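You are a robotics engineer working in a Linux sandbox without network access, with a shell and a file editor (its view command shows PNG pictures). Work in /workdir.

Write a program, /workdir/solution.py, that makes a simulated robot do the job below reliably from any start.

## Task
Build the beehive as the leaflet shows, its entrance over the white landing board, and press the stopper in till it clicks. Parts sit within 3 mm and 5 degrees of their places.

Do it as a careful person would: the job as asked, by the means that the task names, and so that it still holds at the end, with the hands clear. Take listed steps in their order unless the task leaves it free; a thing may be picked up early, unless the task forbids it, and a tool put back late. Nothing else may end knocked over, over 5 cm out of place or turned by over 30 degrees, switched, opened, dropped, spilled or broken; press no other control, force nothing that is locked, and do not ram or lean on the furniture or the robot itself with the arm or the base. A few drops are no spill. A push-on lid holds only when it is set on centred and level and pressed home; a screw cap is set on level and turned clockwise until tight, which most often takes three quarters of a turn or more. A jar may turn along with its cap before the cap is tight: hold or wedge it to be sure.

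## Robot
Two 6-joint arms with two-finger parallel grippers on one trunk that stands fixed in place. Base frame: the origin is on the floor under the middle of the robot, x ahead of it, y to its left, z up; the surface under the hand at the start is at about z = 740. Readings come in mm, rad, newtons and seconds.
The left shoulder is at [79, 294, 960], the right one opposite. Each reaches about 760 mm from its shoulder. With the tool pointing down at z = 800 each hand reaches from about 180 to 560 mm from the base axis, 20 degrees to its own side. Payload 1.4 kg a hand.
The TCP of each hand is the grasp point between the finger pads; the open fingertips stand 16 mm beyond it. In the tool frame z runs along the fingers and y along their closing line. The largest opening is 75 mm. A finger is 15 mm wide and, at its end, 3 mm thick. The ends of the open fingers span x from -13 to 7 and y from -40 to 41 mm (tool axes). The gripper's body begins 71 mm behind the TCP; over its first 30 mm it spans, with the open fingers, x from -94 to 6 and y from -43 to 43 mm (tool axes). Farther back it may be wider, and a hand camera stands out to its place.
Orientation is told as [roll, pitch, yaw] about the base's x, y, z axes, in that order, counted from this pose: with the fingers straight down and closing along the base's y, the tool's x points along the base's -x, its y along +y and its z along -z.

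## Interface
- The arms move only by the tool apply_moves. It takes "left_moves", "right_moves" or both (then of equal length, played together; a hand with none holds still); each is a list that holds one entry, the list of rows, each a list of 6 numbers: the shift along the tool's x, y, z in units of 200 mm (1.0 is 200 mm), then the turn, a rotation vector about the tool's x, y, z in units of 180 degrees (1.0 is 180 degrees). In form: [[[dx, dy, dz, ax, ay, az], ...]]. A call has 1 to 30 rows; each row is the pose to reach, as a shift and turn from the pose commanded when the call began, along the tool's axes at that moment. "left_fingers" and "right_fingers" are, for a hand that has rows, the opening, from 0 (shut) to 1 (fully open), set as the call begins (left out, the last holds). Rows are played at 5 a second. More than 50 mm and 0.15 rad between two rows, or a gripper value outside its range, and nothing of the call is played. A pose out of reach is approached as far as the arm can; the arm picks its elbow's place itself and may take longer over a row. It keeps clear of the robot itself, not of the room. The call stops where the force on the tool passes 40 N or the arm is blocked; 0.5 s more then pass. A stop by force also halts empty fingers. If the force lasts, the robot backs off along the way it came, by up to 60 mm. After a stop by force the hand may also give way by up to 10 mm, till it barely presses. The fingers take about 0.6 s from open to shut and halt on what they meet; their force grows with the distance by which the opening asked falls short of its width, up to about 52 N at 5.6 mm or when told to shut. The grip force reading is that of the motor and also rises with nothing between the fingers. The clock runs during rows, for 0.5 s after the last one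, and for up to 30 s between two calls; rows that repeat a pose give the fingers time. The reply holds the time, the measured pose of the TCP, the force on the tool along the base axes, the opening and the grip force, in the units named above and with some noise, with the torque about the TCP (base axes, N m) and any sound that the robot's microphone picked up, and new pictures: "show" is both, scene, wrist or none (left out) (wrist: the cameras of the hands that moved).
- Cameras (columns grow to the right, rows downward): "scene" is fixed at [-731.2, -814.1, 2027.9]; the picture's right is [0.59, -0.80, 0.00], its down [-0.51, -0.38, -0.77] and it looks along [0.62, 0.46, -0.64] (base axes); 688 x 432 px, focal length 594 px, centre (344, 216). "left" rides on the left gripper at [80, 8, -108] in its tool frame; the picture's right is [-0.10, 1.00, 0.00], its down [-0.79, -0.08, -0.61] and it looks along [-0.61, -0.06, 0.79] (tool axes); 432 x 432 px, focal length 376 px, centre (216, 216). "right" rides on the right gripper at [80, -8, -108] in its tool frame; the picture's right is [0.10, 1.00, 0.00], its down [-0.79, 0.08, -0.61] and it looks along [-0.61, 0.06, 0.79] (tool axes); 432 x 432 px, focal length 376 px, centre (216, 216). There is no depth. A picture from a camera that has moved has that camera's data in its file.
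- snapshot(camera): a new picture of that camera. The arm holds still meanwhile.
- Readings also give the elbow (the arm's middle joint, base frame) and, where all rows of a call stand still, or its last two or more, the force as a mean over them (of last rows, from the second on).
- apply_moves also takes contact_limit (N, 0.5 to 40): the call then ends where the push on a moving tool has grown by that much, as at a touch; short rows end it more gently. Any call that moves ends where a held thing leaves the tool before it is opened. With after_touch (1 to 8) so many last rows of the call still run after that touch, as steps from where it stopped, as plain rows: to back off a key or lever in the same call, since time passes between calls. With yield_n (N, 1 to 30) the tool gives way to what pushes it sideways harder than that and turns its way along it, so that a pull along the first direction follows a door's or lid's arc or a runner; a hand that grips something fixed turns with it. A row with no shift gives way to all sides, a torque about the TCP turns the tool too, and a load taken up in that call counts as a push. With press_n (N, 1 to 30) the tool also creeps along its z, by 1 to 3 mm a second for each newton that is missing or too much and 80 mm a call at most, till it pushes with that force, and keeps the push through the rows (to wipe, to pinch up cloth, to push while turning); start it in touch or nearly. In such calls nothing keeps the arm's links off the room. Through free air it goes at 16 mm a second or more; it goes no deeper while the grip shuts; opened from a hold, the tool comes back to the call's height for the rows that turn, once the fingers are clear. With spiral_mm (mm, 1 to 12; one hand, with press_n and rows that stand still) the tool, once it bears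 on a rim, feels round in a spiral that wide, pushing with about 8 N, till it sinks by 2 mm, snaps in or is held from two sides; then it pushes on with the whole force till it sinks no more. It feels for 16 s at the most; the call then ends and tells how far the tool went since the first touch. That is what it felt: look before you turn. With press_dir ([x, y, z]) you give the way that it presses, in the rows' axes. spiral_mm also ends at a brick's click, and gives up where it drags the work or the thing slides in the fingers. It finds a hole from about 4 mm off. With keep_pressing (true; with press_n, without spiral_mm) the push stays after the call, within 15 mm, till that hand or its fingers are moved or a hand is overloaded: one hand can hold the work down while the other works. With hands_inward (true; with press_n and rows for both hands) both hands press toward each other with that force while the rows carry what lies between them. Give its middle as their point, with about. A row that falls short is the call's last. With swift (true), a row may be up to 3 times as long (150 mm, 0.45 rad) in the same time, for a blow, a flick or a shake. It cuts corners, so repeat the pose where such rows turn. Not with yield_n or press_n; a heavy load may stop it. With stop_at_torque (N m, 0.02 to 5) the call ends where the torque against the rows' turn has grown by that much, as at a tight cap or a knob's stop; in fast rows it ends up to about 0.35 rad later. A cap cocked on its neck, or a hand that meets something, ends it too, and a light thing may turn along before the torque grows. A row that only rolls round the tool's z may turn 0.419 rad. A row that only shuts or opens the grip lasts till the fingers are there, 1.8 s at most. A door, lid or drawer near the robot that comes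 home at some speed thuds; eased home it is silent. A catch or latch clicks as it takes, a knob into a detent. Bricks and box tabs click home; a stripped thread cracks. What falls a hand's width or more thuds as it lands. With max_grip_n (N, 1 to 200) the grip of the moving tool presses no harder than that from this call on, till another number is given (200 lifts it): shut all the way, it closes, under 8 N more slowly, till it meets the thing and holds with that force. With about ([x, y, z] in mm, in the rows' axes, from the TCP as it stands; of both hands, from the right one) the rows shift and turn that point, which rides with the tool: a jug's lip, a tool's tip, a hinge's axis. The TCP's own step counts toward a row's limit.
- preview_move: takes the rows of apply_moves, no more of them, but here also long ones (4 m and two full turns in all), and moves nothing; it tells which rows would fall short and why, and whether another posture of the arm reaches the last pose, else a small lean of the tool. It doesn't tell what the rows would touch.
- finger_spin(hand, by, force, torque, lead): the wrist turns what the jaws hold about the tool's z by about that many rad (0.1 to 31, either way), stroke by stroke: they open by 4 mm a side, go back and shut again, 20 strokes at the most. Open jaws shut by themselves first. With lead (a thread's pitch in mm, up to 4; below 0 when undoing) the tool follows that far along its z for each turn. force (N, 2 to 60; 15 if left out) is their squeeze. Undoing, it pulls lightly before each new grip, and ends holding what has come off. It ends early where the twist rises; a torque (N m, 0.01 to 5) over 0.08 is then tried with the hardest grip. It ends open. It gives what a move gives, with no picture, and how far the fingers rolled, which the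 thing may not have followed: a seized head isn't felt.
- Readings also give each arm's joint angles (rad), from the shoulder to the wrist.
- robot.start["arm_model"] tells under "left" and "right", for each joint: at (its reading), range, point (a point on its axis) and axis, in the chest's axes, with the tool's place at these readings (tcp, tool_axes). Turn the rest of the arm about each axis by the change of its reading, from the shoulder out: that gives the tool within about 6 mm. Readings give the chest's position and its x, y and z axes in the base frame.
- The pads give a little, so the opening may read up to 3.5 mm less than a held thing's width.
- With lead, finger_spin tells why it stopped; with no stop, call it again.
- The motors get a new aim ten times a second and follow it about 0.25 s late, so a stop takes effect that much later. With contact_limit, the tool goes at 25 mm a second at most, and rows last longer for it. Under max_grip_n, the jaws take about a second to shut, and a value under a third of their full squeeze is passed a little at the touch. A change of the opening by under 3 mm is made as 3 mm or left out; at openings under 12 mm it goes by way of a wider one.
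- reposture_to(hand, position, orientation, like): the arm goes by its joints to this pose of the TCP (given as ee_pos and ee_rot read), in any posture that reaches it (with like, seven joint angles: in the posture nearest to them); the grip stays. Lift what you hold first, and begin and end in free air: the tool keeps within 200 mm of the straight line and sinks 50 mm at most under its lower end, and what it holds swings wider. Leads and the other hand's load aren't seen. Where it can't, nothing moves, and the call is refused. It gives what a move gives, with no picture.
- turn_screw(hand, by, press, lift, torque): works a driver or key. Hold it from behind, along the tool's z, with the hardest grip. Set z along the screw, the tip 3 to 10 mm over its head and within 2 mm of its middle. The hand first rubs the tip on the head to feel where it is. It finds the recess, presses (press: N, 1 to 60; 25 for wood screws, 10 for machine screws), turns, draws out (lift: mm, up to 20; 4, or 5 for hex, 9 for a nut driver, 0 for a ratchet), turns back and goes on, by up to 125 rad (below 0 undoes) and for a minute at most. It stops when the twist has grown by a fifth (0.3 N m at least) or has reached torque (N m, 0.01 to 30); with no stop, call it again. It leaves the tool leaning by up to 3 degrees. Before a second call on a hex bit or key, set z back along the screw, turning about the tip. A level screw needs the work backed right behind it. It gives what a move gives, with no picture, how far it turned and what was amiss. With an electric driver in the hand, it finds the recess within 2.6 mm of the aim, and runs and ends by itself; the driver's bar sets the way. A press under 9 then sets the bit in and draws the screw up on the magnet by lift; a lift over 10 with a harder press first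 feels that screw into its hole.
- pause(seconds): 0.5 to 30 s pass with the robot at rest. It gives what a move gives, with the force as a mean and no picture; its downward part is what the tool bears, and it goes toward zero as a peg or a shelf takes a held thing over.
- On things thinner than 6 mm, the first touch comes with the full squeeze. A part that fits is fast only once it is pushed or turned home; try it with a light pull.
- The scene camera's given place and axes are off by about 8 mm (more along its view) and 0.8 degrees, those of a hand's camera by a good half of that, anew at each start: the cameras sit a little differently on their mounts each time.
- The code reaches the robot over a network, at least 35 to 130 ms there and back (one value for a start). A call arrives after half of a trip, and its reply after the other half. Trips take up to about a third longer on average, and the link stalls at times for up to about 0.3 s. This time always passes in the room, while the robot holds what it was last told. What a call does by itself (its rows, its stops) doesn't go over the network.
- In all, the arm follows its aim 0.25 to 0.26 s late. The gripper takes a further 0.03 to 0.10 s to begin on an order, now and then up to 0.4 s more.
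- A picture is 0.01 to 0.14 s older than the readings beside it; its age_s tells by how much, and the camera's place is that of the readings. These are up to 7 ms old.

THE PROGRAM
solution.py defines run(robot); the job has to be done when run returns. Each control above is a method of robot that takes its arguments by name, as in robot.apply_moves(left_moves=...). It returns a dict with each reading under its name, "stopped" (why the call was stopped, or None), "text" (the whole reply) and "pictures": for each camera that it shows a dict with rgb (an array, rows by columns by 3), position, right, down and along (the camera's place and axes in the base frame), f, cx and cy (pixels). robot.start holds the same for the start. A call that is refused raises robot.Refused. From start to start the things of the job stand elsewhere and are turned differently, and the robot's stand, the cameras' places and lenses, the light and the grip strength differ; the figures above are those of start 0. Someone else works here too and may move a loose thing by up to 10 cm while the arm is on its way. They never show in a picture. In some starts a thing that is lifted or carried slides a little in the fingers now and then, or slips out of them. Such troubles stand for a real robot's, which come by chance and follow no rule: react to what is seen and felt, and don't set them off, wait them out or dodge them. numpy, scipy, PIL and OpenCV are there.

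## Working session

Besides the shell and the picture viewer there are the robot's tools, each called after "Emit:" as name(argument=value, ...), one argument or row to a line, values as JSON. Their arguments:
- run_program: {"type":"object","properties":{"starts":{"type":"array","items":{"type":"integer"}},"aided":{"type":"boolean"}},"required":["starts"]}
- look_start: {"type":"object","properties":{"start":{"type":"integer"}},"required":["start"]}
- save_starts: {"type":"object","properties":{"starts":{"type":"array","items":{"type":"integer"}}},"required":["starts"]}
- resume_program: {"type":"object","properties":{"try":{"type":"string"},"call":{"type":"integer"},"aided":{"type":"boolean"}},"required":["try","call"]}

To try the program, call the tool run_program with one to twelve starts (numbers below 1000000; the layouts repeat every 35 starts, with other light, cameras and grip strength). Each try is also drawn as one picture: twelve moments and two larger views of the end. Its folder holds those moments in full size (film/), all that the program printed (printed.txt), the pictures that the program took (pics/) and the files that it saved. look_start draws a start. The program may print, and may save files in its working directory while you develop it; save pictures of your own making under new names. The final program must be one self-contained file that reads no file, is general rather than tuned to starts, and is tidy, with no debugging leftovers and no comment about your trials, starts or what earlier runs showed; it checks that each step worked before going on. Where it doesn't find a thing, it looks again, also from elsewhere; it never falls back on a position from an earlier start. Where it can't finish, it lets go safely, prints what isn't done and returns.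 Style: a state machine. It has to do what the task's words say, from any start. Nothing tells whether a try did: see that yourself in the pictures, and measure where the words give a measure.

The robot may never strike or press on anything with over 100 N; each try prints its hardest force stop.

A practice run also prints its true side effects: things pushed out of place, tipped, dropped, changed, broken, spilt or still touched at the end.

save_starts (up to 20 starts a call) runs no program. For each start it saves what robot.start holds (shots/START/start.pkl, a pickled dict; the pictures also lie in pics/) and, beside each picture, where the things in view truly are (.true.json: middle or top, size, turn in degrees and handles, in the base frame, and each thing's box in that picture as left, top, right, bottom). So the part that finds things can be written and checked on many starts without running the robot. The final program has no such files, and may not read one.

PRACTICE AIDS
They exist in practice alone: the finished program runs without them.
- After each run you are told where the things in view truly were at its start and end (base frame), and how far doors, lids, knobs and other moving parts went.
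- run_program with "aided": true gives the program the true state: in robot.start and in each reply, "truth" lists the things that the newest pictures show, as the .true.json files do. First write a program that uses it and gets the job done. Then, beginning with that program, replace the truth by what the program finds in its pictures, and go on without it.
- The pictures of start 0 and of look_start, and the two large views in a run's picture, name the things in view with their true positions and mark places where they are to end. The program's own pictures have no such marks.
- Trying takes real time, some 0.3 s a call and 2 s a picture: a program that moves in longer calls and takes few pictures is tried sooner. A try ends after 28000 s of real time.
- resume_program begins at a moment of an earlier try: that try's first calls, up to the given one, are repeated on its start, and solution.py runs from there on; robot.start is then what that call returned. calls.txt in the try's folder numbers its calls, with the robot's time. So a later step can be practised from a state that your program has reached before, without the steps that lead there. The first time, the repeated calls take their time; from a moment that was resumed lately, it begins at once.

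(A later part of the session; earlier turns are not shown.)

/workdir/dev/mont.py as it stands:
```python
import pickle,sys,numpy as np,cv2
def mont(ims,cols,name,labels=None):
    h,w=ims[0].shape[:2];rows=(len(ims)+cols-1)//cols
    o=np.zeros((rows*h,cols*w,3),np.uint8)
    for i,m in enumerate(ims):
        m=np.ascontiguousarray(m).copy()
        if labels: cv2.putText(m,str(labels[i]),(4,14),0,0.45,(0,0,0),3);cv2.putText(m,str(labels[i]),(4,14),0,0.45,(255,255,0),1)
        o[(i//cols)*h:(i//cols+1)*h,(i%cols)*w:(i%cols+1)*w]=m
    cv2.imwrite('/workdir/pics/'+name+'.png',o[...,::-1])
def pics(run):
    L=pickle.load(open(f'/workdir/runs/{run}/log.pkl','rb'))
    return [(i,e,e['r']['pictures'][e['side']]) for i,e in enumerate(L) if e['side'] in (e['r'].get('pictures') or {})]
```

```bash
cd /workdir; cat dev/src/e_vision.py dev/src/f_scene.py
```

```text
# ---------------------------------------------------------------- vision

# Colours against the table's: middle and spread of the logarithms of red / green,
# green / blue and brightness.
COLOURS = {
    "yellow": ((0.08, 0.65, 0.1), (0.2, 0.3, 0.9)),
    "green": ((-0.62, 0.17, -0.5), (0.28, 0.25, 1.2)),
    "blue": ((-0.55, -0.72, -0.4), (0.3, 0.3, 1.2)),
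    "red": ((0.87, -0.13, -0.3), (0.28, 0.22, 1.0)),
    "orange": ((0.4, 0.66, -0.4), (0.22, 0.34, 0.9)),
    "brown": ((0.3, 0.05, -0.7), (0.15, 0.2, 0.8)),
    "dark": ((0.15, -0.08, -1.1), (0.13, 0.19, 0.8)),
    "pale": ((0.11, 0.14, -0.1), (0.095, 0.11, 0.55)),
    "white": ((-0.18, -0.32, 0.2), (0.16, 0.17, 0.45)),
}


def log_colour(rgb):
    red, green, blue = np.moveaxis(np.log(rgb + 8.0), -1, 0)
    return np.stack([red - green, green - blue, np.maximum(np.maximum(red, green), blue)], -1)


def contrast(change):
    """The size of relative changes in red, green and blue; those of hue count double."""
    grey = change.mean(-1, keepdims=True)
    return np.sqrt(grey[..., 0] ** 2 + 4 * ((change - grey) ** 2).sum(-1))


@dataclass
class Sighting:
    """A shape fitted to a picture: its pose before the camera, and the fit's normal equations."""
    pose: np.ndarray
    quality: float = 0.0
    count: int = 0
    info: np.ndarray = None
    pull: np.ndarray = None


class Picture:
    """A hand camera's picture, and the fitting of shapes to it. Poses are in the camera's frame."""

    def __init__(self, shot):
        self.rgb = cv2.GaussianBlur(shot["rgb"].astype(np.float32), (0, 0), 0.7)
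        self.focal, self.centre = shot["f"], np.array([shot["cx"], shot["cy"]]) - 0.5
        self.size = np.array(self.rgb.shape[1::-1])
        self.blocked = np.zeros(self.rgb.shape[:2], bool)
        self.tint = log_colour(cv2.GaussianBlur(self.rgb, (0, 0), 0.8))
        self.grain = None

    def paint(self, colour, table):
        """How well each pixel agrees with a colour, from 0 to 1."""
        middle, spread = COLOURS[colour]
        tint = self.tint - table
        if colour == "pale":
            bare = np.float32((norm(tint[..., :2], axis=-1) < 0.15) & ~self.blocked)[..., None]
            near = cv2.blur(np.dstack([tint * bare, bare]), (121, 121))
            tint = cv2.GaussianBlur(np.float32(tint - near[..., :3] / (near[..., 3:] + 0.1)), (0, 0), 2)
        return np.float32(np.exp(-0.7 * (((tint - middle) / spread) ** 2).sum(-1) ** 2))

    def stands_out(self, spot, pose):
        """Evidence, for or against, that the first of three points differs from the other two."""
        pixels = self.project(carry(pose, spot))
        centre, *beside = np.log(self.sample(self.rgb, pixels[None])[0] + 12)
        size = abs(np.linalg.det(pixels[1:] - pixels[0])) / 2
        return np.clip(contrast(centre - beside).min() - 0.27, -0.2, 0.2) * 5 * np.clip(size / 120 - 0.2, 0, 1)

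    def project(self, points):
        return points[..., :2] / np.maximum(points[..., 2:], 1) * self.focal + self.centre

    def rays(self, pixels):
        return np.concatenate([(pixels - self.centre) / self.focal, np.ones(pixels.shape[:-1] + (1,))], -1)

    def sample(self, image, pixels):
        return cv2.remap(image, pixels.astype(np.float32), None, cv2.INTER_LINEAR, borderMode=cv2.BORDER_REPLICATE)

    def silhouette(self, solids, pose, corner=(0, 0), size=None):
        """How much of each pixel convex solids cover."""
        cover = np.zeros(tuple(self.size if size is None else size)[::-1], np.uint8)
        for solid in solids:
            points = carry(pose, solid)
            if points[:, Z].min() > 5:
                pixels = np.clip(self.project(points) - corner, -4000, 4000)
                cv2.fillConvexPoly(cover, cv2.convexHull(np.int32(pixels * 16)), 255, cv2.LINE_8, 4)
        return cover.astype(np.float32) / 255

    def block(self, solids, pose, border):
        disc = cv2.getStructuringElement(cv2.MORPH_ELLIPSE, (2 * border + 1,) * 2)
        self.blocked |= cv2.dilate(self.silhouette(solids, pose), disc) > 0

    def shows(self, points, others):
        """Which points lie in the picture with nothing known in front of them."""
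        pixels = self.project(points)
        shown = (points[:, Z] > 15) & (pixels > 3).all(1) & (pixels < self.size - 4).all(1)
        shown[shown] = ~self.blocked[tuple(np.int32(pixels[shown] + 0.5).T[::-1])]
        for shape, pose in others:
            if shown.any():
                back = inv(pose)
                shown[shown] = ~shape.hides(back[:3, 3], carry(back, points[shown]), -0.4)
        return shown

    def outline(self, shape, pose, others=None):
        """A shape's edge points that face the camera; with others, only those in plain view."""
        eye = inv(pose)[:3, 3]
        points, tangents, edges = shape.outline(eye)
        keep = ~shape.hides(eye, points, 0.25)
        if others is not None:
            keep[keep] = self.shows(carry(pose, points[keep]), others)
        points, pixels = points[keep], self.project(carry(pose, points[keep]))
        along = unit(self.project(carry(pose, points + 0.1 * tangents[keep])) - pixels)
        return points, pixels, along, edges[keep]

    def find_edges(self, pixels, along, blur):
        """For each expected edge point, the likeliest edge across from it and how strong that is."""
        across = along[:, ::-1] * [-1, 1]
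        offsets = np.arange(-np.ceil(2.5 * blur) - 1.5, np.ceil(2.5 * blur) + 1.6, 0.5)
        scan = pixels[:, None] + offsets[:, None] * across[:, None]
        profile = np.mean([self.sample(self.rgb, scan + k * along[:, None]) for k in (-1.5, 0, 1.5)], axis=0) + 12
        rise, level, offsets = profile[:, 4:] - profile[:, :-4], (profile[:, 4:] + profile[:, :-4]) / 2, offsets[2:-2]
        strength = contrast(rise / level)
        inner, rows = strength[:, 1:-1], np.arange(len(pixels))
        merit = ((inner >= strength[:, :-2]) & (inner > strength[:, 2:])) * inner / (inner + 0.15)
        merit *= np.exp(-0.5 * (offsets[1:-1] / blur) ** 2)
        best = merit.argmax(1) + 1
        weight = np.clip((strength[rows, best] - 0.03) / 0.15, 0, 1) * (merit.max(1) > 0)
        hue = rise[rows, best] / level[rows, best]
        slope = (rise * ((4 * hue - 11 / 3 * hue.mean(1, keepdims=True)) / level[rows, best])[:, None]).sum(2)
        for _ in range(2):
            best = np.clip(best + np.argmax([slope[rows, best + k] for k in (-1, 0, 1)], 0) - 1, 1, len(offsets) - 2)
        a, b, c = (slope[rows, best + k] for k in (-1, 0, 1))
        offset = offsets[best] + 0.5 * np.clip(0.5 * (a - c) / np.minimum(a - 2 * b + c, -1e-9), -1, 1)
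        return pixels + offset[:, None] * across, across, weight

    def slopes(self, pose, points, across):
        """How points move across the picture as their pose changes."""
        seen = carry(pose, points)
        slope = np.c_[across, -(across * seen[:, :2]).sum(1) / seen[:, Z]] * self.focal / seen[:, Z:] @ pose[:3, :3]
        return np.c_[slope, np.cross(points, slope)]

    def fit(self, shape, pose, doubt, others=(), widest=8):
        """Draw a shape onto the picture's edges, starting from a pose with the given covariance."""
        start, prior = inv(pose), inv(doubt)
        for blur in [b for b in (8, 6, 4, 3, 2, 1.5, 1.2) if b <= widest]:
            points, pixels, along, edges = self.outline(shape, pose, others)
            if len(points) < 10:
                return Sighting(pose)
            found, across, strength = self.find_edges(pixels, along, blur)
            for _ in range(3):
                miss = ((found - self.project(carry(pose, points))) * across).sum(1)
                slope, noise = self.slopes(pose, points, across), max(blur / 2, 0.7)
                weight = strength / (1 + (miss / noise) ** 2) ** 2
                bias = 0.2 ** 2 + (0.25 * self.focal / carry(pose, points)[:, Z]) ** 2
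                weight /= 0.5 * noise ** 2 + bias * np.bincount(edges, weight)[edges]
                info, pull = slope.T @ (weight[:, None] * slope), slope.T @ (weight * miss)
                step = np.linalg.solve(info + prior, pull - prior @ as_step(start @ pose))
                pose = pose @ as_pose(step)
        quality = (strength * np.exp(-0.5 * miss ** 2 / (0.5 + 1.5 * bias))).mean()
        return Sighting(pose, quality, len(points), info, pull - info @ step)

    def match(self, shape, pose, reach, paint=None):
        """The shift in the picture that best lays a shape on like edges and on its paint."""
        if self.grain is None:
            dx, dy = (cv2.Sobel(np.log(self.rgb + 12), -1, k, 1 - k) / 4 for k in (1, 0))
            field = np.stack([contrast(dx) ** 2 - contrast(dy) ** 2,
                              (contrast(dx + dy) ** 2 - contrast(dx - dy) ** 2) / 2], -1)
            self.grain = field / (norm(field, axis=-1, keepdims=True) + 0.1 ** 2) * ~self.blocked[..., None]
            self.grain = cv2.GaussianBlur(self.grain, (0, 0), 1.5)
        _, pixels, along, _ = self.outline(shape, pose)
        inside = (pixels > -reach).all(1) & (pixels < self.size + reach).all(1)
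        if inside.sum() < 10:
            return np.zeros(2), -1.0
        pixels, along = np.int32(np.round(pixels[inside])), along[inside]
        corner, size = pixels.min(0), np.ptp(pixels, axis=0) + 1
        stencil = np.zeros((size[1], size[0], 3), np.float32)
        stencil[tuple((pixels - corner).T[::-1])] = np.c_[
            along[:, Y] ** 2 - along[:, X] ** 2, -2 * along[:, X] * along[:, Y], np.zeros(len(along))] / len(along)
        layers = np.dstack([self.grain, np.zeros_like(self.blocked) if paint is None else 2 * paint - 1])
        layers = np.float32(layers * ~self.blocked[..., None])
        if paint is not None:
            cover = self.silhouette(shape.hulls, pose, corner, size)
            stencil[..., 2] = 0.5 * cover / (cover.sum() + 1)
        window = cv2.warpAffine(layers, np.c_[np.eye(2), reach - corner], tuple(map(int, size + 2 * reach)))
        _, score, _, best = cv2.minMaxLoc(cv2.matchTemplate(window, stencil, cv2.TM_CCORR))
        return np.array(best) - reach, score

    def shifted(self, pose, point, doubt, change):
        """The likeliest pose in which a point lies so many pixels aside and, if given, so much deeper."""
        def seen(step):
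            place = carry(pose @ as_pose(step), point[None])[0]
            return np.r_[self.project(place), place[Z]][:len(change)]

        step = np.zeros(6)
        wanted = seen(step) + change
        for _ in range(2):
            slope = np.array([seen(step + 1e-4 * axis) - seen(step) for axis in np.eye(6)]).T / 1e-4
            step = doubt @ slope.T @ np.linalg.solve(slope @ doubt @ slope.T + 0.1 * np.eye(len(change)),
                                                     wanted - seen(step) + slope @ step)
        return pose @ as_pose(step)


def find_fingertips(pictures, count):
    """The tips of the dark fingers, from pictures with the same opening and differing backgrounds."""
    light = np.max([picture.rgb.max(2) for picture in pictures], axis=0)
    _, labels = cv2.connectedComponents(cv2.morphologyEx(np.uint8(light < 105), cv2.MORPH_OPEN, np.ones((3, 3))))
    hand = np.isin(labels, labels[-120:]) & (labels > 0)
    hand[-1] = True
    tips = []
    for columns in np.array_split(np.arange(hand.shape[1]), count):
        rows, at = np.nonzero(hand[:, columns])
        top = rows < rows.min() + 5
        tips.append([columns[at[top]].mean(), rows.min() - 0.5])
    return np.array(tips)



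# ---------------------------------------------------------------- the scene

ON_TABLE = np.array([15, 15, 0.15, 0.001, 0.001, 0.15])
FIT_FREEDOM = np.diag(np.square([1, 1, 1, 0.015, 0.015, 0.015]))
GOOD_FIT, SURPRISE = 0.5, 30.0


class Thing(Body):
    """A thing of the scene. It lies on the table, rides in a hand or sits in the hive."""

    def __init__(self, belief, kind):
        super().__init__(belief, None, np.eye(4), np.zeros(6))
        self.kind, self.shape = kind, kind.shape
        self.known = False
        self.votes = np.zeros(4)

    def facing_known(self):
        """Whether its marks have told its quarter turns apart."""
        return not self.kind.spots or self.votes[0] - self.votes[1::self.kind.turns].max() > 1.2


class View(Picture):
    """The newest picture of an arm's camera, with the state of the arm at that moment."""

    def __init__(self, arm):
        super().__init__(arm.reply["pictures"][arm.side])
        self.arm, self.camera = arm, arm.camera
        self.motors, self.sense, self.opening = arm.motors, arm.sense, arm.opening
        self.verdicts = {}

    def recall(self):
        self.arm.sense = self.sense
        self.arm.arrive(self.motors)

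    def before(self, pose):
        return inv(self.camera.pose) @ pose

    def on_level(self, pixels, height):
        """Where the rays through pixels meet a level plane."""
        pose = self.camera.pose
        rays = self.rays(pixels) @ pose[:3, :3].T
        return pose[:3, 3] + rays * (height - pose[Z, 3]) / np.minimum(rays[..., Z:], -0.01)

    def agreement(self, shape, pose, paint, free):
        """How much more of its paint lies on a shape than round it."""
        cover = self.silhouette(shape.hulls, pose)
        inner, outer = cover * free, (cv2.dilate(cover, np.ones((15, 15))) - cv2.dilate(cover, np.ones((5, 5)))) * free
        return (paint * inner).sum() / (inner.sum() + 20) - (paint * outer).sum() / (outer.sum() + 20)


class Scene:
    """What is known of the things on the table, kept up to date from the hands' pictures."""

    def __init__(self, robot):
        self.belief = Belief()
        self.arms = [Arm(robot, side, self.belief) for side in ("left", "right")]
        self.things = [Thing(self.belief, kind) for kind in (
            FLOOR, NEST, BROOD, HONEY, ROOF, LEAFLET, JAR, JAR, HOLDER, DIVIDER, SPOUT, CUP, CUP, STOPPER)]
        self.floor, self.large, self.leaflet, self.small = (
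            self.things[0], self.things[:5], self.things[5], self.things[6:])
        self.table_tint = {}

    def known(self):
        return [thing for thing in self.things if thing.known]

    def other(self, arm):
        return self.arms[arm is self.arms[0]]

    def calibrate(self, arm, views):
        """Learn the table's colour in an arm's camera, and where the fingertips lie before it."""
        self.table_tint[arm] = np.median([view.tint[:150] for view in views], axis=(0, 1, 2))
        for sides in ((-1, 1), (0,)):
            alike = [view for view in views if (view.opening > 30) == (len(sides) == 2)]
            half = np.mean([view.opening for view in alike]) / 2 + FINGERTIP[Y]
            tips = np.array([(FINGERTIP[X], side * half, FINGERTIP[Z]) for side in sides])
            pixels, pose = find_fingertips(alike, len(sides)), inv(arm.camera.local)
            miss = (pixels - alike[0].project(carry(pose, tips))).ravel()
            slope = alike[0].slopes(pose, np.repeat(tips, 2, axis=0), np.tile(np.eye(2), (len(sides), 1)))
            doubt = slope @ self.belief.doubt(arm.camera, arm) @ slope.T + 4 * np.eye(len(miss))
            if miss @ np.linalg.solve(doubt, miss) < SURPRISE:
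                self.belief.absorb(arm.camera, arm, pose, slope.T @ slope / 2, slope.T @ miss / 2)

    def observe(self, arm, wanted=()):
        """Study the picture that an arm has just taken, and search it for the wanted things."""
        view = View(arm)
        self.mask_hands(view)
        things = [thing for thing in self.things if thing is not self.leaflet and (thing.known or thing in wanted)]
        self.study(view, things)
        return view.verdicts

    def mask_hands(self, view):
        other = self.other(view.arm)
        view.block(hand_solids(view.opening), inv(view.camera.local), 4)
        centres, radii = arm_spheres(other.frames)
        view.block([centre + cuboid([-radius] * 3, [radius] * 3) for centre, radius in zip(centres, radii)],
                   view.before(np.eye(4)), 2)
        view.block(hand_solids(other.opening), view.before(other.pose), 6)

    def occluders(self, view, thing):
        poses = [(other.shape, view.before(other.pose)) for other in self.known() if other is not thing]
        return [(shape, pose) for shape, pose in poses if norm(pose[:2, 3]) < pose[Z, 3] + 2 * shape.radius()]

    def uncovered(self, view, thing):
        """The pixels that no hand and no other known thing covers."""
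        cover = np.float32(view.blocked)
        for shape, pose in self.occluders(view, thing):
            cover += view.silhouette(shape.solids(), pose)
        return cv2.dilate(cover, np.ones((3, 3))) == 0

    def study(self, view, things, strictness=0.0):
        """Update things from a view, and note in the view which of them were found there."""
        DEBUG > 1 and print('view', view.arm.side, view.arm.pose[:3, 3].round())
        for thing in sorted(things, key=lambda thing: not thing.known):
            if view.verdicts.get(thing):
                continue
            seen = self.track(view, thing) if thing.known else None
            if seen is False and thing.parent is WORLD and thing is not self.leaflet:
                thing.known = False
            if not thing.known and thing is not self.leaflet and self.discover(view, thing, strictness):
                seen = True
            if seen:
                self.tell_facing(view, thing)
            view.verdicts[thing] = seen

    def track(self, view, thing):
        """Measure a thing near its expected pose: True if done, False if it isn't there, None if hidden."""
        shape, pose, others = thing.shape, view.before(thing.pose), self.occluders(view, thing)
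        points = view.outline(shape, pose, others)[0]
        if len(points) < 14:
            return None
        doubt = self.belief.doubt(view.camera, thing)
        slope = view.slopes(pose, np.repeat(points, 2, axis=0), np.tile(np.eye(2), (len(points), 1)))
        blur = np.sqrt(((slope @ doubt) * slope).sum(1).mean())
        share = len(points) / len(view.outline(shape, pose)[0])
        if blur > 4 and share < 0.4:
            return None
        sighting = Sighting(pose)
        if blur < 6:
            sighting = view.fit(shape, pose, 4 * doubt + FIT_FREEDOM, others, 2 + 2 * blur)
        if sighting.quality < GOOD_FIT + 0.15:
            paint = view.paint(thing.kind.colour, self.table_tint[view.arm])
            offset, _ = view.match(shape, pose, int(min(20 + 3 * blur, 120)), paint)
            moved = doubt + np.diag(np.square(ON_TABLE * [1, 1, 1, 1, 1, 0])) / 9 * (blur < 4)
            second = view.fit(shape, view.shifted(pose, points.mean(0), moved, offset), 4 * doubt + 9 * FIT_FREEDOM, others)
            if (second.quality > sighting.quality + 0.08 and second.count > 0.6 * len(points)
                    and view.agreement(shape, second.pose, paint, self.uncovered(view, thing)) > 0.2):
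                sighting = second
        DEBUG > 1 and print('   track', thing.kind.name, 'blur %.1f share %.2f q %.2f n %d' % (blur, share, sighting.quality, sighting.count), round(self.surprise(view, thing, sighting)) if sighting.count else '')
        if sighting.quality < GOOD_FIT:
            return False if share > 0.45 and sighting.quality < 0.4 else None
        if self.surprise(view, thing, sighting) > SURPRISE:
            if share < 0.25 or sighting.quality < GOOD_FIT + 0.15:
                return None
            self.unsettle(thing)
            if self.surprise(view, thing, sighting) > 2 * SURPRISE:
                return None
        self.belief.absorb(view.camera, thing, sighting.pose, sighting.info, sighting.pull)
        return True

    def surprise(self, view, thing, sighting):
        """The squared distance, in standard deviations, between a sighting and what was expected."""
        prior = inv(self.belief.doubt(view.camera, thing) + 0.01 * FIT_FREEDOM)
        gap = as_step(inv(view.before(thing.pose)) @ sighting.pose)
        step = np.linalg.solve(prior + sighting.info, sighting.info @ gap + sighting.pull)
        return step @ prior @ step + (step - gap) @ sighting.info @ (step - gap)

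    def unsettle(self, thing):
        """Allow for a thing having moved since it was last seen."""
        if thing.parent is WORLD:
            self.belief.loosen(thing, [8, 8, 0, 0, 0, 0.1])
        else:
            self.belief.loosen(thing, [2, 2, 2, 0.04, 0.04, 0.04])
        if isinstance(thing.parent, Thing):
            self.unsettle(self.floor)

    def discover(self, view, thing, strictness):
        """Look for a thing anywhere in a view, beginning with the patches of its colour."""
        shape, middle = thing.shape, thing.shape.bounds().mean(0)
        free, others = self.uncovered(view, thing), self.occluders(view, thing)
        paint = view.paint(thing.kind.colour, self.table_tint[view.arm]) * free
        _, _, stats, centres = cv2.connectedComponentsWithStats(np.uint8(cv2.GaussianBlur(paint, (0, 0), 2.5) > 0.3))
        finds = []
        for patch in np.argsort(-stats[1:, cv2.CC_STAT_AREA])[:10] + 1:
            place = view.on_level(centres[patch], TABLE + middle[Z])
            area = view.silhouette(shape.hulls, view.before(shift(place - middle))).sum() + 1
            if not (in_work_area(place) and 0.2 < stats[patch, cv2.CC_STAT_AREA] / area < 2.2):
                continue
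            self.belief.restart(thing, shift(place - middle), ON_TABLE)
            for pose in self.likely_poses(view, thing, paint, int(0.5 * area ** 0.5) + 4):
                self.lay_down(view, thing, pose)
                doubt = self.belief.doubt(view.camera, thing)
                sighting = view.fit(shape, pose, doubt, others, 2.5 + area ** 0.5 / 30)
                if sighting.quality > 0.35:
                    sighting = view.fit(shape, sighting.pose, doubt, others, 4)
                share = sighting.count / (len(view.outline(shape, sighting.pose)[0]) + 1)
                agreement = view.agreement(shape, sighting.pose, paint, free)
                self.lay_down(view, thing, sighting.pose)
                DEBUG > 1 and print('     try', thing.kind.name, place.round(), 'q %.2f share %.2f agree %.2f' % (sighting.quality, share, agreement), round(self.surprise(view, thing, sighting)) if sighting.count else '')
                if (sighting.quality > 0.58 + strictness and share > 0.5 + strictness and agreement > 0.25
                        and self.surprise(view, thing, sighting) < SURPRISE):
                    finds.append((sighting.quality + 0.3 * agreement, sighting))
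        if not finds:
            return False
        sighting = max(finds, key=lambda find: find[0])[1]
        self.lay_down(view, thing, sighting.pose)
        self.belief.absorb(view.camera, thing, sighting.pose, sighting.info, sighting.pull)
        thing.known, thing.votes = True, np.zeros(4)
        return True

    def lay_down(self, view, thing, seen):
        """Start a thing afresh on the table, where it looks most like a pose before the camera."""
        middle = thing.shape.bounds().mean(0)
        place = view.on_level(view.project(carry(seen, middle[None])[0]), TABLE + middle[Z])
        self.belief.restart(thing, shift(place) @ turn(Z, heading(view.camera.pose @ seen)) @ shift(-middle), ON_TABLE)

    def likely_poses(self, view, thing, paint, reach):
        """The few turns and distances of a thing that match the picture best."""
        middle, turns, trials = thing.shape.bounds().mean(0), thing.kind.turns, []
        pose, doubt = view.before(thing.pose), self.belief.doubt(view.camera, thing)
        doubt[5], doubt[:, 5] = 0, 0
        step = 2 * doubt[Z, Z] ** 0.5
        for deeper in (-step, 0, step) if step * reach > pose[Z, 3] else (0,):
            placed = view.shifted(pose, middle, doubt, [0, 0, deeper])
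            for yaw in np.arange(0, 2 * np.pi / turns, rad(10)) if turns else [0.0]:
                spin = shift(middle) @ turn(Z, yaw) @ shift(-middle)
                trials.append((*view.match(thing.shape, placed @ spin, reach, paint), placed, spin))
        return [view.shifted(placed, middle, doubt, offset) @ spin
                for offset, _, placed, spin in sorted(trials, key=lambda trial: -trial[1])[:4]]

    def tell_facing(self, view, thing):
        """Weigh the quarter turns of a loose square thing by the marks in view."""
        if not thing.kind.spots or thing.parent is not WORLD:
            return
        others = self.occluders(view, thing)
        for quarter in range(4):
            pose = view.before(thing.pose @ turn(Z, quarter * np.pi / 2))
            for spot in thing.kind.spots:
                hidden = thing.shape.hides(inv(pose)[:3, 3], spot[1:], 0.5).any()
                if not hidden and view.shows(carry(pose, spot), others).all():
                    thing.votes[quarter] += view.stands_out(spot, pose)
        DEBUG > 1 and print('   votes', thing.kind.name, thing.votes)
        quarter = int(thing.votes.argmax())
        self.belief.reframe(thing, turn(Z, quarter * np.pi / 2))
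        thing.votes = np.roll(thing.votes, -quarter)

    def find_leaflet(self, views):
        """Find the line where the white sheet stands on the table."""
        rims = []
        for view in views:
            view.recall()
            white = view.paint(LEAFLET.colour, self.table_tint[view.arm]) * self.uncovered(view, self.leaflet) > 0.5
            white = cv2.morphologyEx(np.uint8(white), cv2.MORPH_OPEN, np.ones((3, 3)))
            rims += [view.on_level(rim[:, 0], TABLE)[:, :2]
                     for rim in cv2.findContours(white, cv2.RETR_EXTERNAL, cv2.CHAIN_APPROX_NONE)[0]
                     if cv2.contourArea(cv2.convexHull(rim)) > 4000]
        points = np.vstack(rims + [np.zeros((0, 2))])
        points = points[in_work_area(points)]
        trials = []
        for yaw in rad(np.arange(-135, -45, 0.5)) if len(points) else ():
            across, behind = (points @ turn(Z, yaw)[:2, :2]).T
            front = np.percentile(behind, 3)
            foot = across[abs(behind - front) < 5]
            trials.append((len(foot), turn(Z, yaw) @ shift([np.percentile(foot, [0.5, 99.5]).mean(), front, TABLE])))
        if trials:
            pose = max(trials, key=lambda trial: trial[0])[1]
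            self.belief.restart(self.leaflet, pose @ turn(X, -LEAFLET_LEAN), np.zeros(6))
            self.leaflet.known = True

    def digest_survey(self, views):
        """Work through the survey's pictures: large things first, as they show the arms' errors best."""
        for arm in self.arms:
            self.calibrate(arm, [view for view in views if view.arm is arm])
        for view in views:
            view.recall()
            self.mask_hands(view)
        for things, strictness in ((self.large, 0.15), (self.large, 0.0), (self.small, 0.15), (self.small, 0.0)):
            if things is self.small and not self.leaflet.known:
                self.find_leaflet(views)
            for view in views:
                view.recall()
                self.study(view, things, strictness)

DEBUG = False
```

```bash
cd /workdir; cat dev/src/g_planner.py; cat dev/harness.py dev/env.py dev/logs.py
```

```text
# ---------------------------------------------------------------- planning

TILTS = rad(np.array([-24, -16, -8, 0, 7, 14, 21, 28, 35, 42]))
PAD = np.array([-1.0, 0.0, 8.0])
HOVER = 55.0
OPEN_GAP, RELEASE_GAP = 18.0, 9.0
TRAVEL_ROOM = 28.0
LEG_COST = 3.0
STAGING_SPOTS = np.array([(x, y, TABLE) for x in range(230, 560, 25) for y in range(-400, 620, 25)], float)


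def grips_of(kind):
    """The tool's poses, in a part's frame, for each hold and tilt, and what speaks against each."""
    poses, penalties = [], []
    for (place, bearing, penalty), tilt in itertools.product(kind.holds, TILTS):
        ahead = PAD[Z] * np.sin(tilt) - PAD[X] * np.cos(tilt)
        drop = 16 * np.cos(tilt) + max(7 * np.sin(tilt), -5 * np.sin(tilt))
        poses.append(shift(place) @ turn(Z, bearing) @ tool_pose([-ahead, 0, drop], 0, tilt))
        penalties.append(penalty + (tilt / rad(28)) ** 2)
    return np.array(poses), np.array(penalties)


@dataclass
class Leg:
    """One carry of a part: to its seat, or else to a free place on the table."""
    arm: Arm
    grip: np.ndarray        # the tool's pose in the part's frame
    base: Thing             # the part that takes it, or WORLD
    place: np.ndarray       # its pose in that frame

    def goal(self):
        return self.place if self.base is WORLD else self.base.pose @ self.place


class Planner:
    """Chooses arms, grips, viewpoints and paths that keep clear of everything known."""

    def __init__(self, scene):
        self.scene = scene

    def obstacles(self, but=None):
        return [(TRUNK, np.eye(4))] + [(thing.shape, thing.pose) for thing in self.scene.known() if thing is not but]

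    def clearance(self, arm, joints, opening, obstacles, load=None):
        """The free room round an arm, its hand and its load in each of many postures."""
        frames = chain(arm.parent.pose, joints)
        hand = hand_points(opening)
        if load is not None:
            hand = np.vstack([hand, np.c_[carry(load.local, load.shape.points[::2]), np.zeros(len(load.shape.points[::2]))]])
        centres, radii = arm_spheres(frames)
        points = np.concatenate([centres[:, 3:], carry(frames[-1], hand[:, :3])], 1)
        radii = np.r_[radii[3:], hand[:, 3]]
        room = np.minimum(points[..., Z] - TABLE, 100 + radii)
        for shape, pose in obstacles:
            corners = carry(pose, cuboid(*shape.bounds()))
            near = np.all((points > corners.min(0) - 80) & (points < corners.max(0) + 80), axis=-1)
            if near.any():
                room[near] = np.minimum(room[near], shape.distance(carry(inv(pose), points[near])))
        return (room - radii).min(1)

    def rate(self, arm, thing, pose, gap, ways):
        """For each grip, the cost of having a part at a pose in this hand, and the best spin for it."""
        kind = thing.kind
        grips, penalties = grips_of(kind)
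        tools = shift(ways)[:, None, None] @ (pose @ kind.spins()[:, None] @ grips)
        joints = arm.solve(tools)
        margin = arm.margin(joints).min(0)
        fits = margin > 0.06
        room = np.full(margin.shape, -1.0)
        if fits.any():
            obstacles = self.obstacles(thing) + [(thing.shape, pose)]
            room[fits] = self.clearance(arm, joints[:, fits].reshape(-1, 6), kind.width + gap,
                                        obstacles).reshape(len(ways), -1).min(0)
        cost = (penalties / 2 + 2 * np.maximum(1 - margin / 0.3, 0) ** 2 + 0.05 * joints[0, ..., 5] ** 2
                + 0.3 * joints[0, ..., 4] ** 2 + np.where(room > 0, 0, 6 - room))
        cost[~fits | (room < -2.5)] = np.inf
        return cost.min(0), cost.argmin(0)

    def site(self, thing, pose, gap, way_in=None):
        """The costs and spins of a part's grips at a pose, for both arms."""
        ways = [np.zeros(3), (0, 0, HOVER / 2), (0, 0, HOVER)]
        if way_in is not None:
            ways += [way_in, way_in + (0, 0, 30)]
        ratings = [self.rate(arm, thing, pose, gap, np.array(ways)) for arm in self.scene.arms]
        return np.array([cost for cost, _ in ratings]), np.array([spin for _, spin in ratings])

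    def staging_poses(self, thing):
        """Poses on the table, well apart from one another, where a part could be put down."""
        room = np.min([shape.distance(carry(inv(pose), STAGING_SPOTS + (0, 0, 12)))
                       for shape, pose in self.obstacles(thing)], axis=0) - thing.shape.radius()
        room -= 30 * (norm(STAGING_SPOTS - self.scene.floor.pose[:3, 3], axis=1) < 150 + thing.shape.radius())
        spots = []
        for spot in STAGING_SPOTS[np.argsort(abs(STAGING_SPOTS[:, Y]) / 4 - np.minimum(room, 60))]:
            free = room[np.all(STAGING_SPOTS == spot, axis=1)][0] > 18
            if free and len(spots) < 10 and all(norm(spot - other) > 60 for other in spots):
                spots.append(spot)
        yaws = np.arange(0, 2 * np.pi / thing.kind.turns, rad(30)) if thing.kind.turns else [0.0]
        return [shift(spot) @ turn(Z, yaw) for spot in spots for yaw in yaws]

    def first_leg(self, thing, base, seat, avoid):
        """The first carry on the cheapest way of a part to its seat, and that way's cost."""
        kind, goal = thing.kind, base.pose @ seat
        way_in = -(kind.depth + 8) * goal[:3, :3] @ kind.entry
        sites = [self.site(thing, thing.pose, OPEN_GAP), self.site(thing, goal, RELEASE_GAP, way_in)]
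        for hand, grip in avoid:
            sites[0][0][hand, grip] += 1.5
        stops = []
        if (sites[0][0] + sites[1][0]).min() > LEG_COST + 0.5:
            stops = self.staging_poses(thing)
            sites += [self.site(thing, pose, OPEN_GAP) for pose in stops]
        costs = np.array([cost for cost, _ in sites])
        costs[1] *= 1.5
        legs = (costs[:, None] + costs).min((2, 3)) + LEG_COST
        rest = np.where(np.arange(len(sites)) == 1, 0, np.inf)
        for _ in range(2):
            rest = np.minimum(rest, (legs + rest).min(1))
        stop = 1 + int((legs[0] + rest)[1:].argmin())
        total = legs[0, stop] + rest[stop]
        if not np.isfinite(total):
            return None, total, None
        choice = np.unravel_index((costs[0] + costs[stop]).argmin(), costs[0].shape)
        spin_here, spin_there = (kind.spins()[sites[k][1][choice]] for k in (0, stop))
        place = (seat if stop == 1 else stops[stop - 2]) @ spin_there @ inv(spin_here)
        leg = Leg(self.scene.arms[choice[0]], spin_here @ grips_of(kind)[0][choice[1]], base if stop == 1 else WORLD, place)
        return leg, total, choice

    def path(self, arm, goal, opening):
        """Joint angles from where an arm stands to a goal: up as far as needed, across, and down."""
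        ends = to_polar(np.array([arm.joints, goal]))
        obstacles, best = self.obstacles(arm.load), (-np.inf, None)
        for rise, pull in itertools.product((-400, 0, 25, 50, 80, 120, 160, 210, 260), (0, 70, 140)):
            high = ends.copy()
            high[:, 2] = np.minimum(np.maximum(ends[:, 2], ends[:, 2].max() + rise), np.maximum(ends[:, 2], 330))
            high[:, 1] = np.minimum(high[:, 1], np.sqrt(np.maximum(512 ** 2 - high[:, 2] ** 2, high[:, 1] ** 2 * (high[:, 2] == ends[:, 2]))))
            middle = high.mean(0) - (0, pull, 0, 0, 0, 0)
            corners = np.array([ends[0], high[0], middle, high[1], ends[1]])
            lengths = norm(np.diff(corners, axis=0) * (450, 1, 1, 250, 250, 120), axis=1) + 1e-6
            along = np.linspace(0, lengths.sum(), int(lengths.sum() / 14) + 3)
            polar = np.array([np.interp(along, np.r_[0, np.cumsum(lengths)], column) for column in corners.T]).T
            joints = np.clip(from_polar(polar), JOINT_LOW + 0.03 + arm.errors[0], JOINT_HIGH - 0.03 + arm.errors[0])
            room = self.clearance(arm, joints, opening, obstacles, arm.load)
            needed = np.minimum(np.minimum(room[0] + np.maximum(0.4 * along - 10, -1),
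                                           room[-1] + np.maximum(0.4 * along[::-1] - 10, -1)), TRAVEL_ROOM)
            merit = np.minimum(room - needed, 0).min() - 0.002 * lengths.sum()
            if merit > best[0]:
                best = (merit, joints)
            if np.all(room >= needed):
                break
        DEBUG and best[0] < -5 and print('  tight path %.1f' % best[0])
        return best[1]

    def viewpoint(self, arms, target, distance, merit=None, tried=()):
        """An arm and its joint angles that bring a place into the free upper part of its picture."""
        choices = []
        for arm in arms:
            ahead = carry(arm.camera.local, distance * unit(np.array([[0, -0.2, 1]])))[0]
            tools = np.array([tool_pose(target, bearing, tilt) @ shift(-ahead) for tilt in rad([-20, -5, 10, 25, 40])
                              for bearing in rad(np.arange(0, 360, 15))])
            joints = arm.solve(tools)
            tools, joints = tools[arm.margin(joints) > 0.08], joints[arm.margin(joints) > 0.08]
            rooms = self.clearance(arm, joints, FULL_OPENING, self.obstacles(arm.load), arm.load) if len(joints) else []
            for tool, posture, room in zip(tools, joints, rooms):
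                eye = (tool @ arm.camera.local)[:3, 3]
                cost = (0.3 * norm(posture - arm.joints) + lean(tool @ DOWN) + max(25 - room, 0) / 5
                        + sum(2 * np.exp(-norm(eye - other) / 60) for other in tried) - (merit(eye) if merit else 0))
                if room > 8:
                    choices.append((cost, arm, posture))
        return min(choices, key=lambda choice: choice[0])[1:] if choices else (None, None)



# ---------------------------------------------------------------- DEV HARNESS
import pickle as _pk, time as _tm, traceback as _tb
np.set_printoptions(precision=2, suppress=True, linewidth=170)
class _Rec:
    def __init__(s, robot):
        s.r = robot; s.start = robot.start; s.Refused = robot.Refused; s.log = [('start', {}, robot.start)]; s.truth = {}; s._note(robot.start)
    def _note(s, r):
        got = {}
        for t in r.get('truth') or []: got.setdefault(t['name'], []).append(t)
        s.truth.update(got); s.fresh = got; s.clock = r.get('clock')
    def __getattr__(s, n):
        def f(**k):
            try: r = getattr(s.r, n)(**k)
            except s.Refused as e:
                s.log.append((n, k, str(e))); raise
            s.log.append((n, k, r)); s._note(r)
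            if r.get('stopped'): print('   STOP call', len(s.log) - 1, r['stopped'])
            return r
        return f
_run = run
def run(robot):
    import sys
    global REC
    REC = _Rec(robot); out = sys.stdout; sys.stdout = open('out.txt', 'w', buffering=1); t = _tm.time()
    try: _run(REC)
    except Exception: _tb.print_exc(file=sys.stdout)
    print('real', round(_tm.time() - t), 'cpu', round(_tm.process_time()), 'sim', REC.clock, 'calls', len(REC.log), 'pics', sum(len(r.get('pictures') or {}) for n, k, r in REC.log if isinstance(r, dict)), 'began', _tm.strftime('%H:%M:%S', _tm.localtime(t)))
    sys.stdout = out; _pk.dump(REC.log, open('log.pkl', 'wb'))
    print(''.join(open('out.txt').readlines()[-2:])[-300:])

DEBUG = 1
def TRACE(b, state):
    print('%s #%d t=%.0f %s' % (state.name, len(REC.log) - 1, REC.clock, b.part.kind.name if b.part and state.name == 'APPROACH' else ''))
def TRUTH(b):
    try:
        ts = REC.fresh.get(b.part.kind.name); base = REC.truth[b.leg.base.kind.name][0]
        t = min(ts, key=lambda t: norm(np.subtract(t['centre'], b.part.pose[:3, 3])))
        def P(t): return shift(np.r_[t['centre'][:2], t['foot_top_z'][0]]) @ turn(Z, rad(t['yaw'])) @ shift([0, {'hive floor': 15, 'entrance spout': 0.5}.get(t['name'], 0), 0])
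        return 'true %s yaw %d tilt %s' % ((inv(P(base)) @ P(t))[:3, 3].round(1), (t['yaw'] - base['yaw'] + 90) % 180 - 90, t.get('tilt'))
    except Exception as e: return ''
import sys,glob,os;sys.path.insert(0,'/workdir/dev')
for _f in sorted(glob.glob('/workdir/dev/src/*.py')): exec(compile(open(_f).read(),_f,'exec'))
from logs import *
import json
np.set_printoptions(precision=2,suppress=True,linewidth=170)
KINDS={k.name:k for k in(FLOOR,NEST,BROOD,HONEY,ROOF,DIVIDER,SPOUT,CUP,STOPPER,HOLDER,JAR)};KINDS['sealed honey jar']=JAR
def truepose(t):
    off={'hive floor':15,'entrance spout':0.5}.get(t['name'],0)
    return shift(np.r_[t['centre'][:2],t['foot_top_z'][0]])@turn(Z,rad(t['yaw']))@shift([0,off,0])
def draw(pic,items,z=2,mask=True):
    im=np.clip(pic.rgb,0,255).astype(np.uint8)
    if mask: im[pic.blocked]=im[pic.blocked]//2+np.uint8([60,0,60])
    im=cv2.resize(im,None,fx=z,fy=z,interpolation=cv2.INTER_CUBIC)
    for k,(sh,X_) in enumerate(items):
        for u in pic.outline(sh,X_,[o for j,o in enumerate(items) if j!=k])[1]: cv2.circle(im,tuple(((u+0.5)*z*16-8).round().astype(int)),int(8*z),(0,255,255),-1,cv2.LINE_AA,4)
    return im
import pickle,glob,numpy as np,cv2
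from mont import mont
def load(run): return pickle.load(open(f'/workdir/runs/{run}/log.pkl','rb'))
def shots(L,scene=False):
    return [(i,s,r,p) for i,(n,k,r) in enumerate(L) if isinstance(r,dict) for s,p in (r.get('pictures') or {}).items() if scene or s!='scene']
if __name__=='__main__':
    import sys
    run=sys.argv[1];S=shots(load(run));a,b=(int(x) for x in sys.argv[2:4]) if len(sys.argv)>3 else (0,9999)
    S=[s for s in S if a<=s[0]<=b];z=int(sys.argv[4]) if len(sys.argv)>4 else 288
    S=S[:(2000//z)*4]
    mont([cv2.resize(p['rgb'],(z,z),interpolation=cv2.INTER_AREA) for i,s,r,p in S],min(len(S),int(sys.argv[5]) if len(sys.argv)>5 else 1800//z),'m',[f'{i}{s[0]}' for i,s,r,p in S])
```

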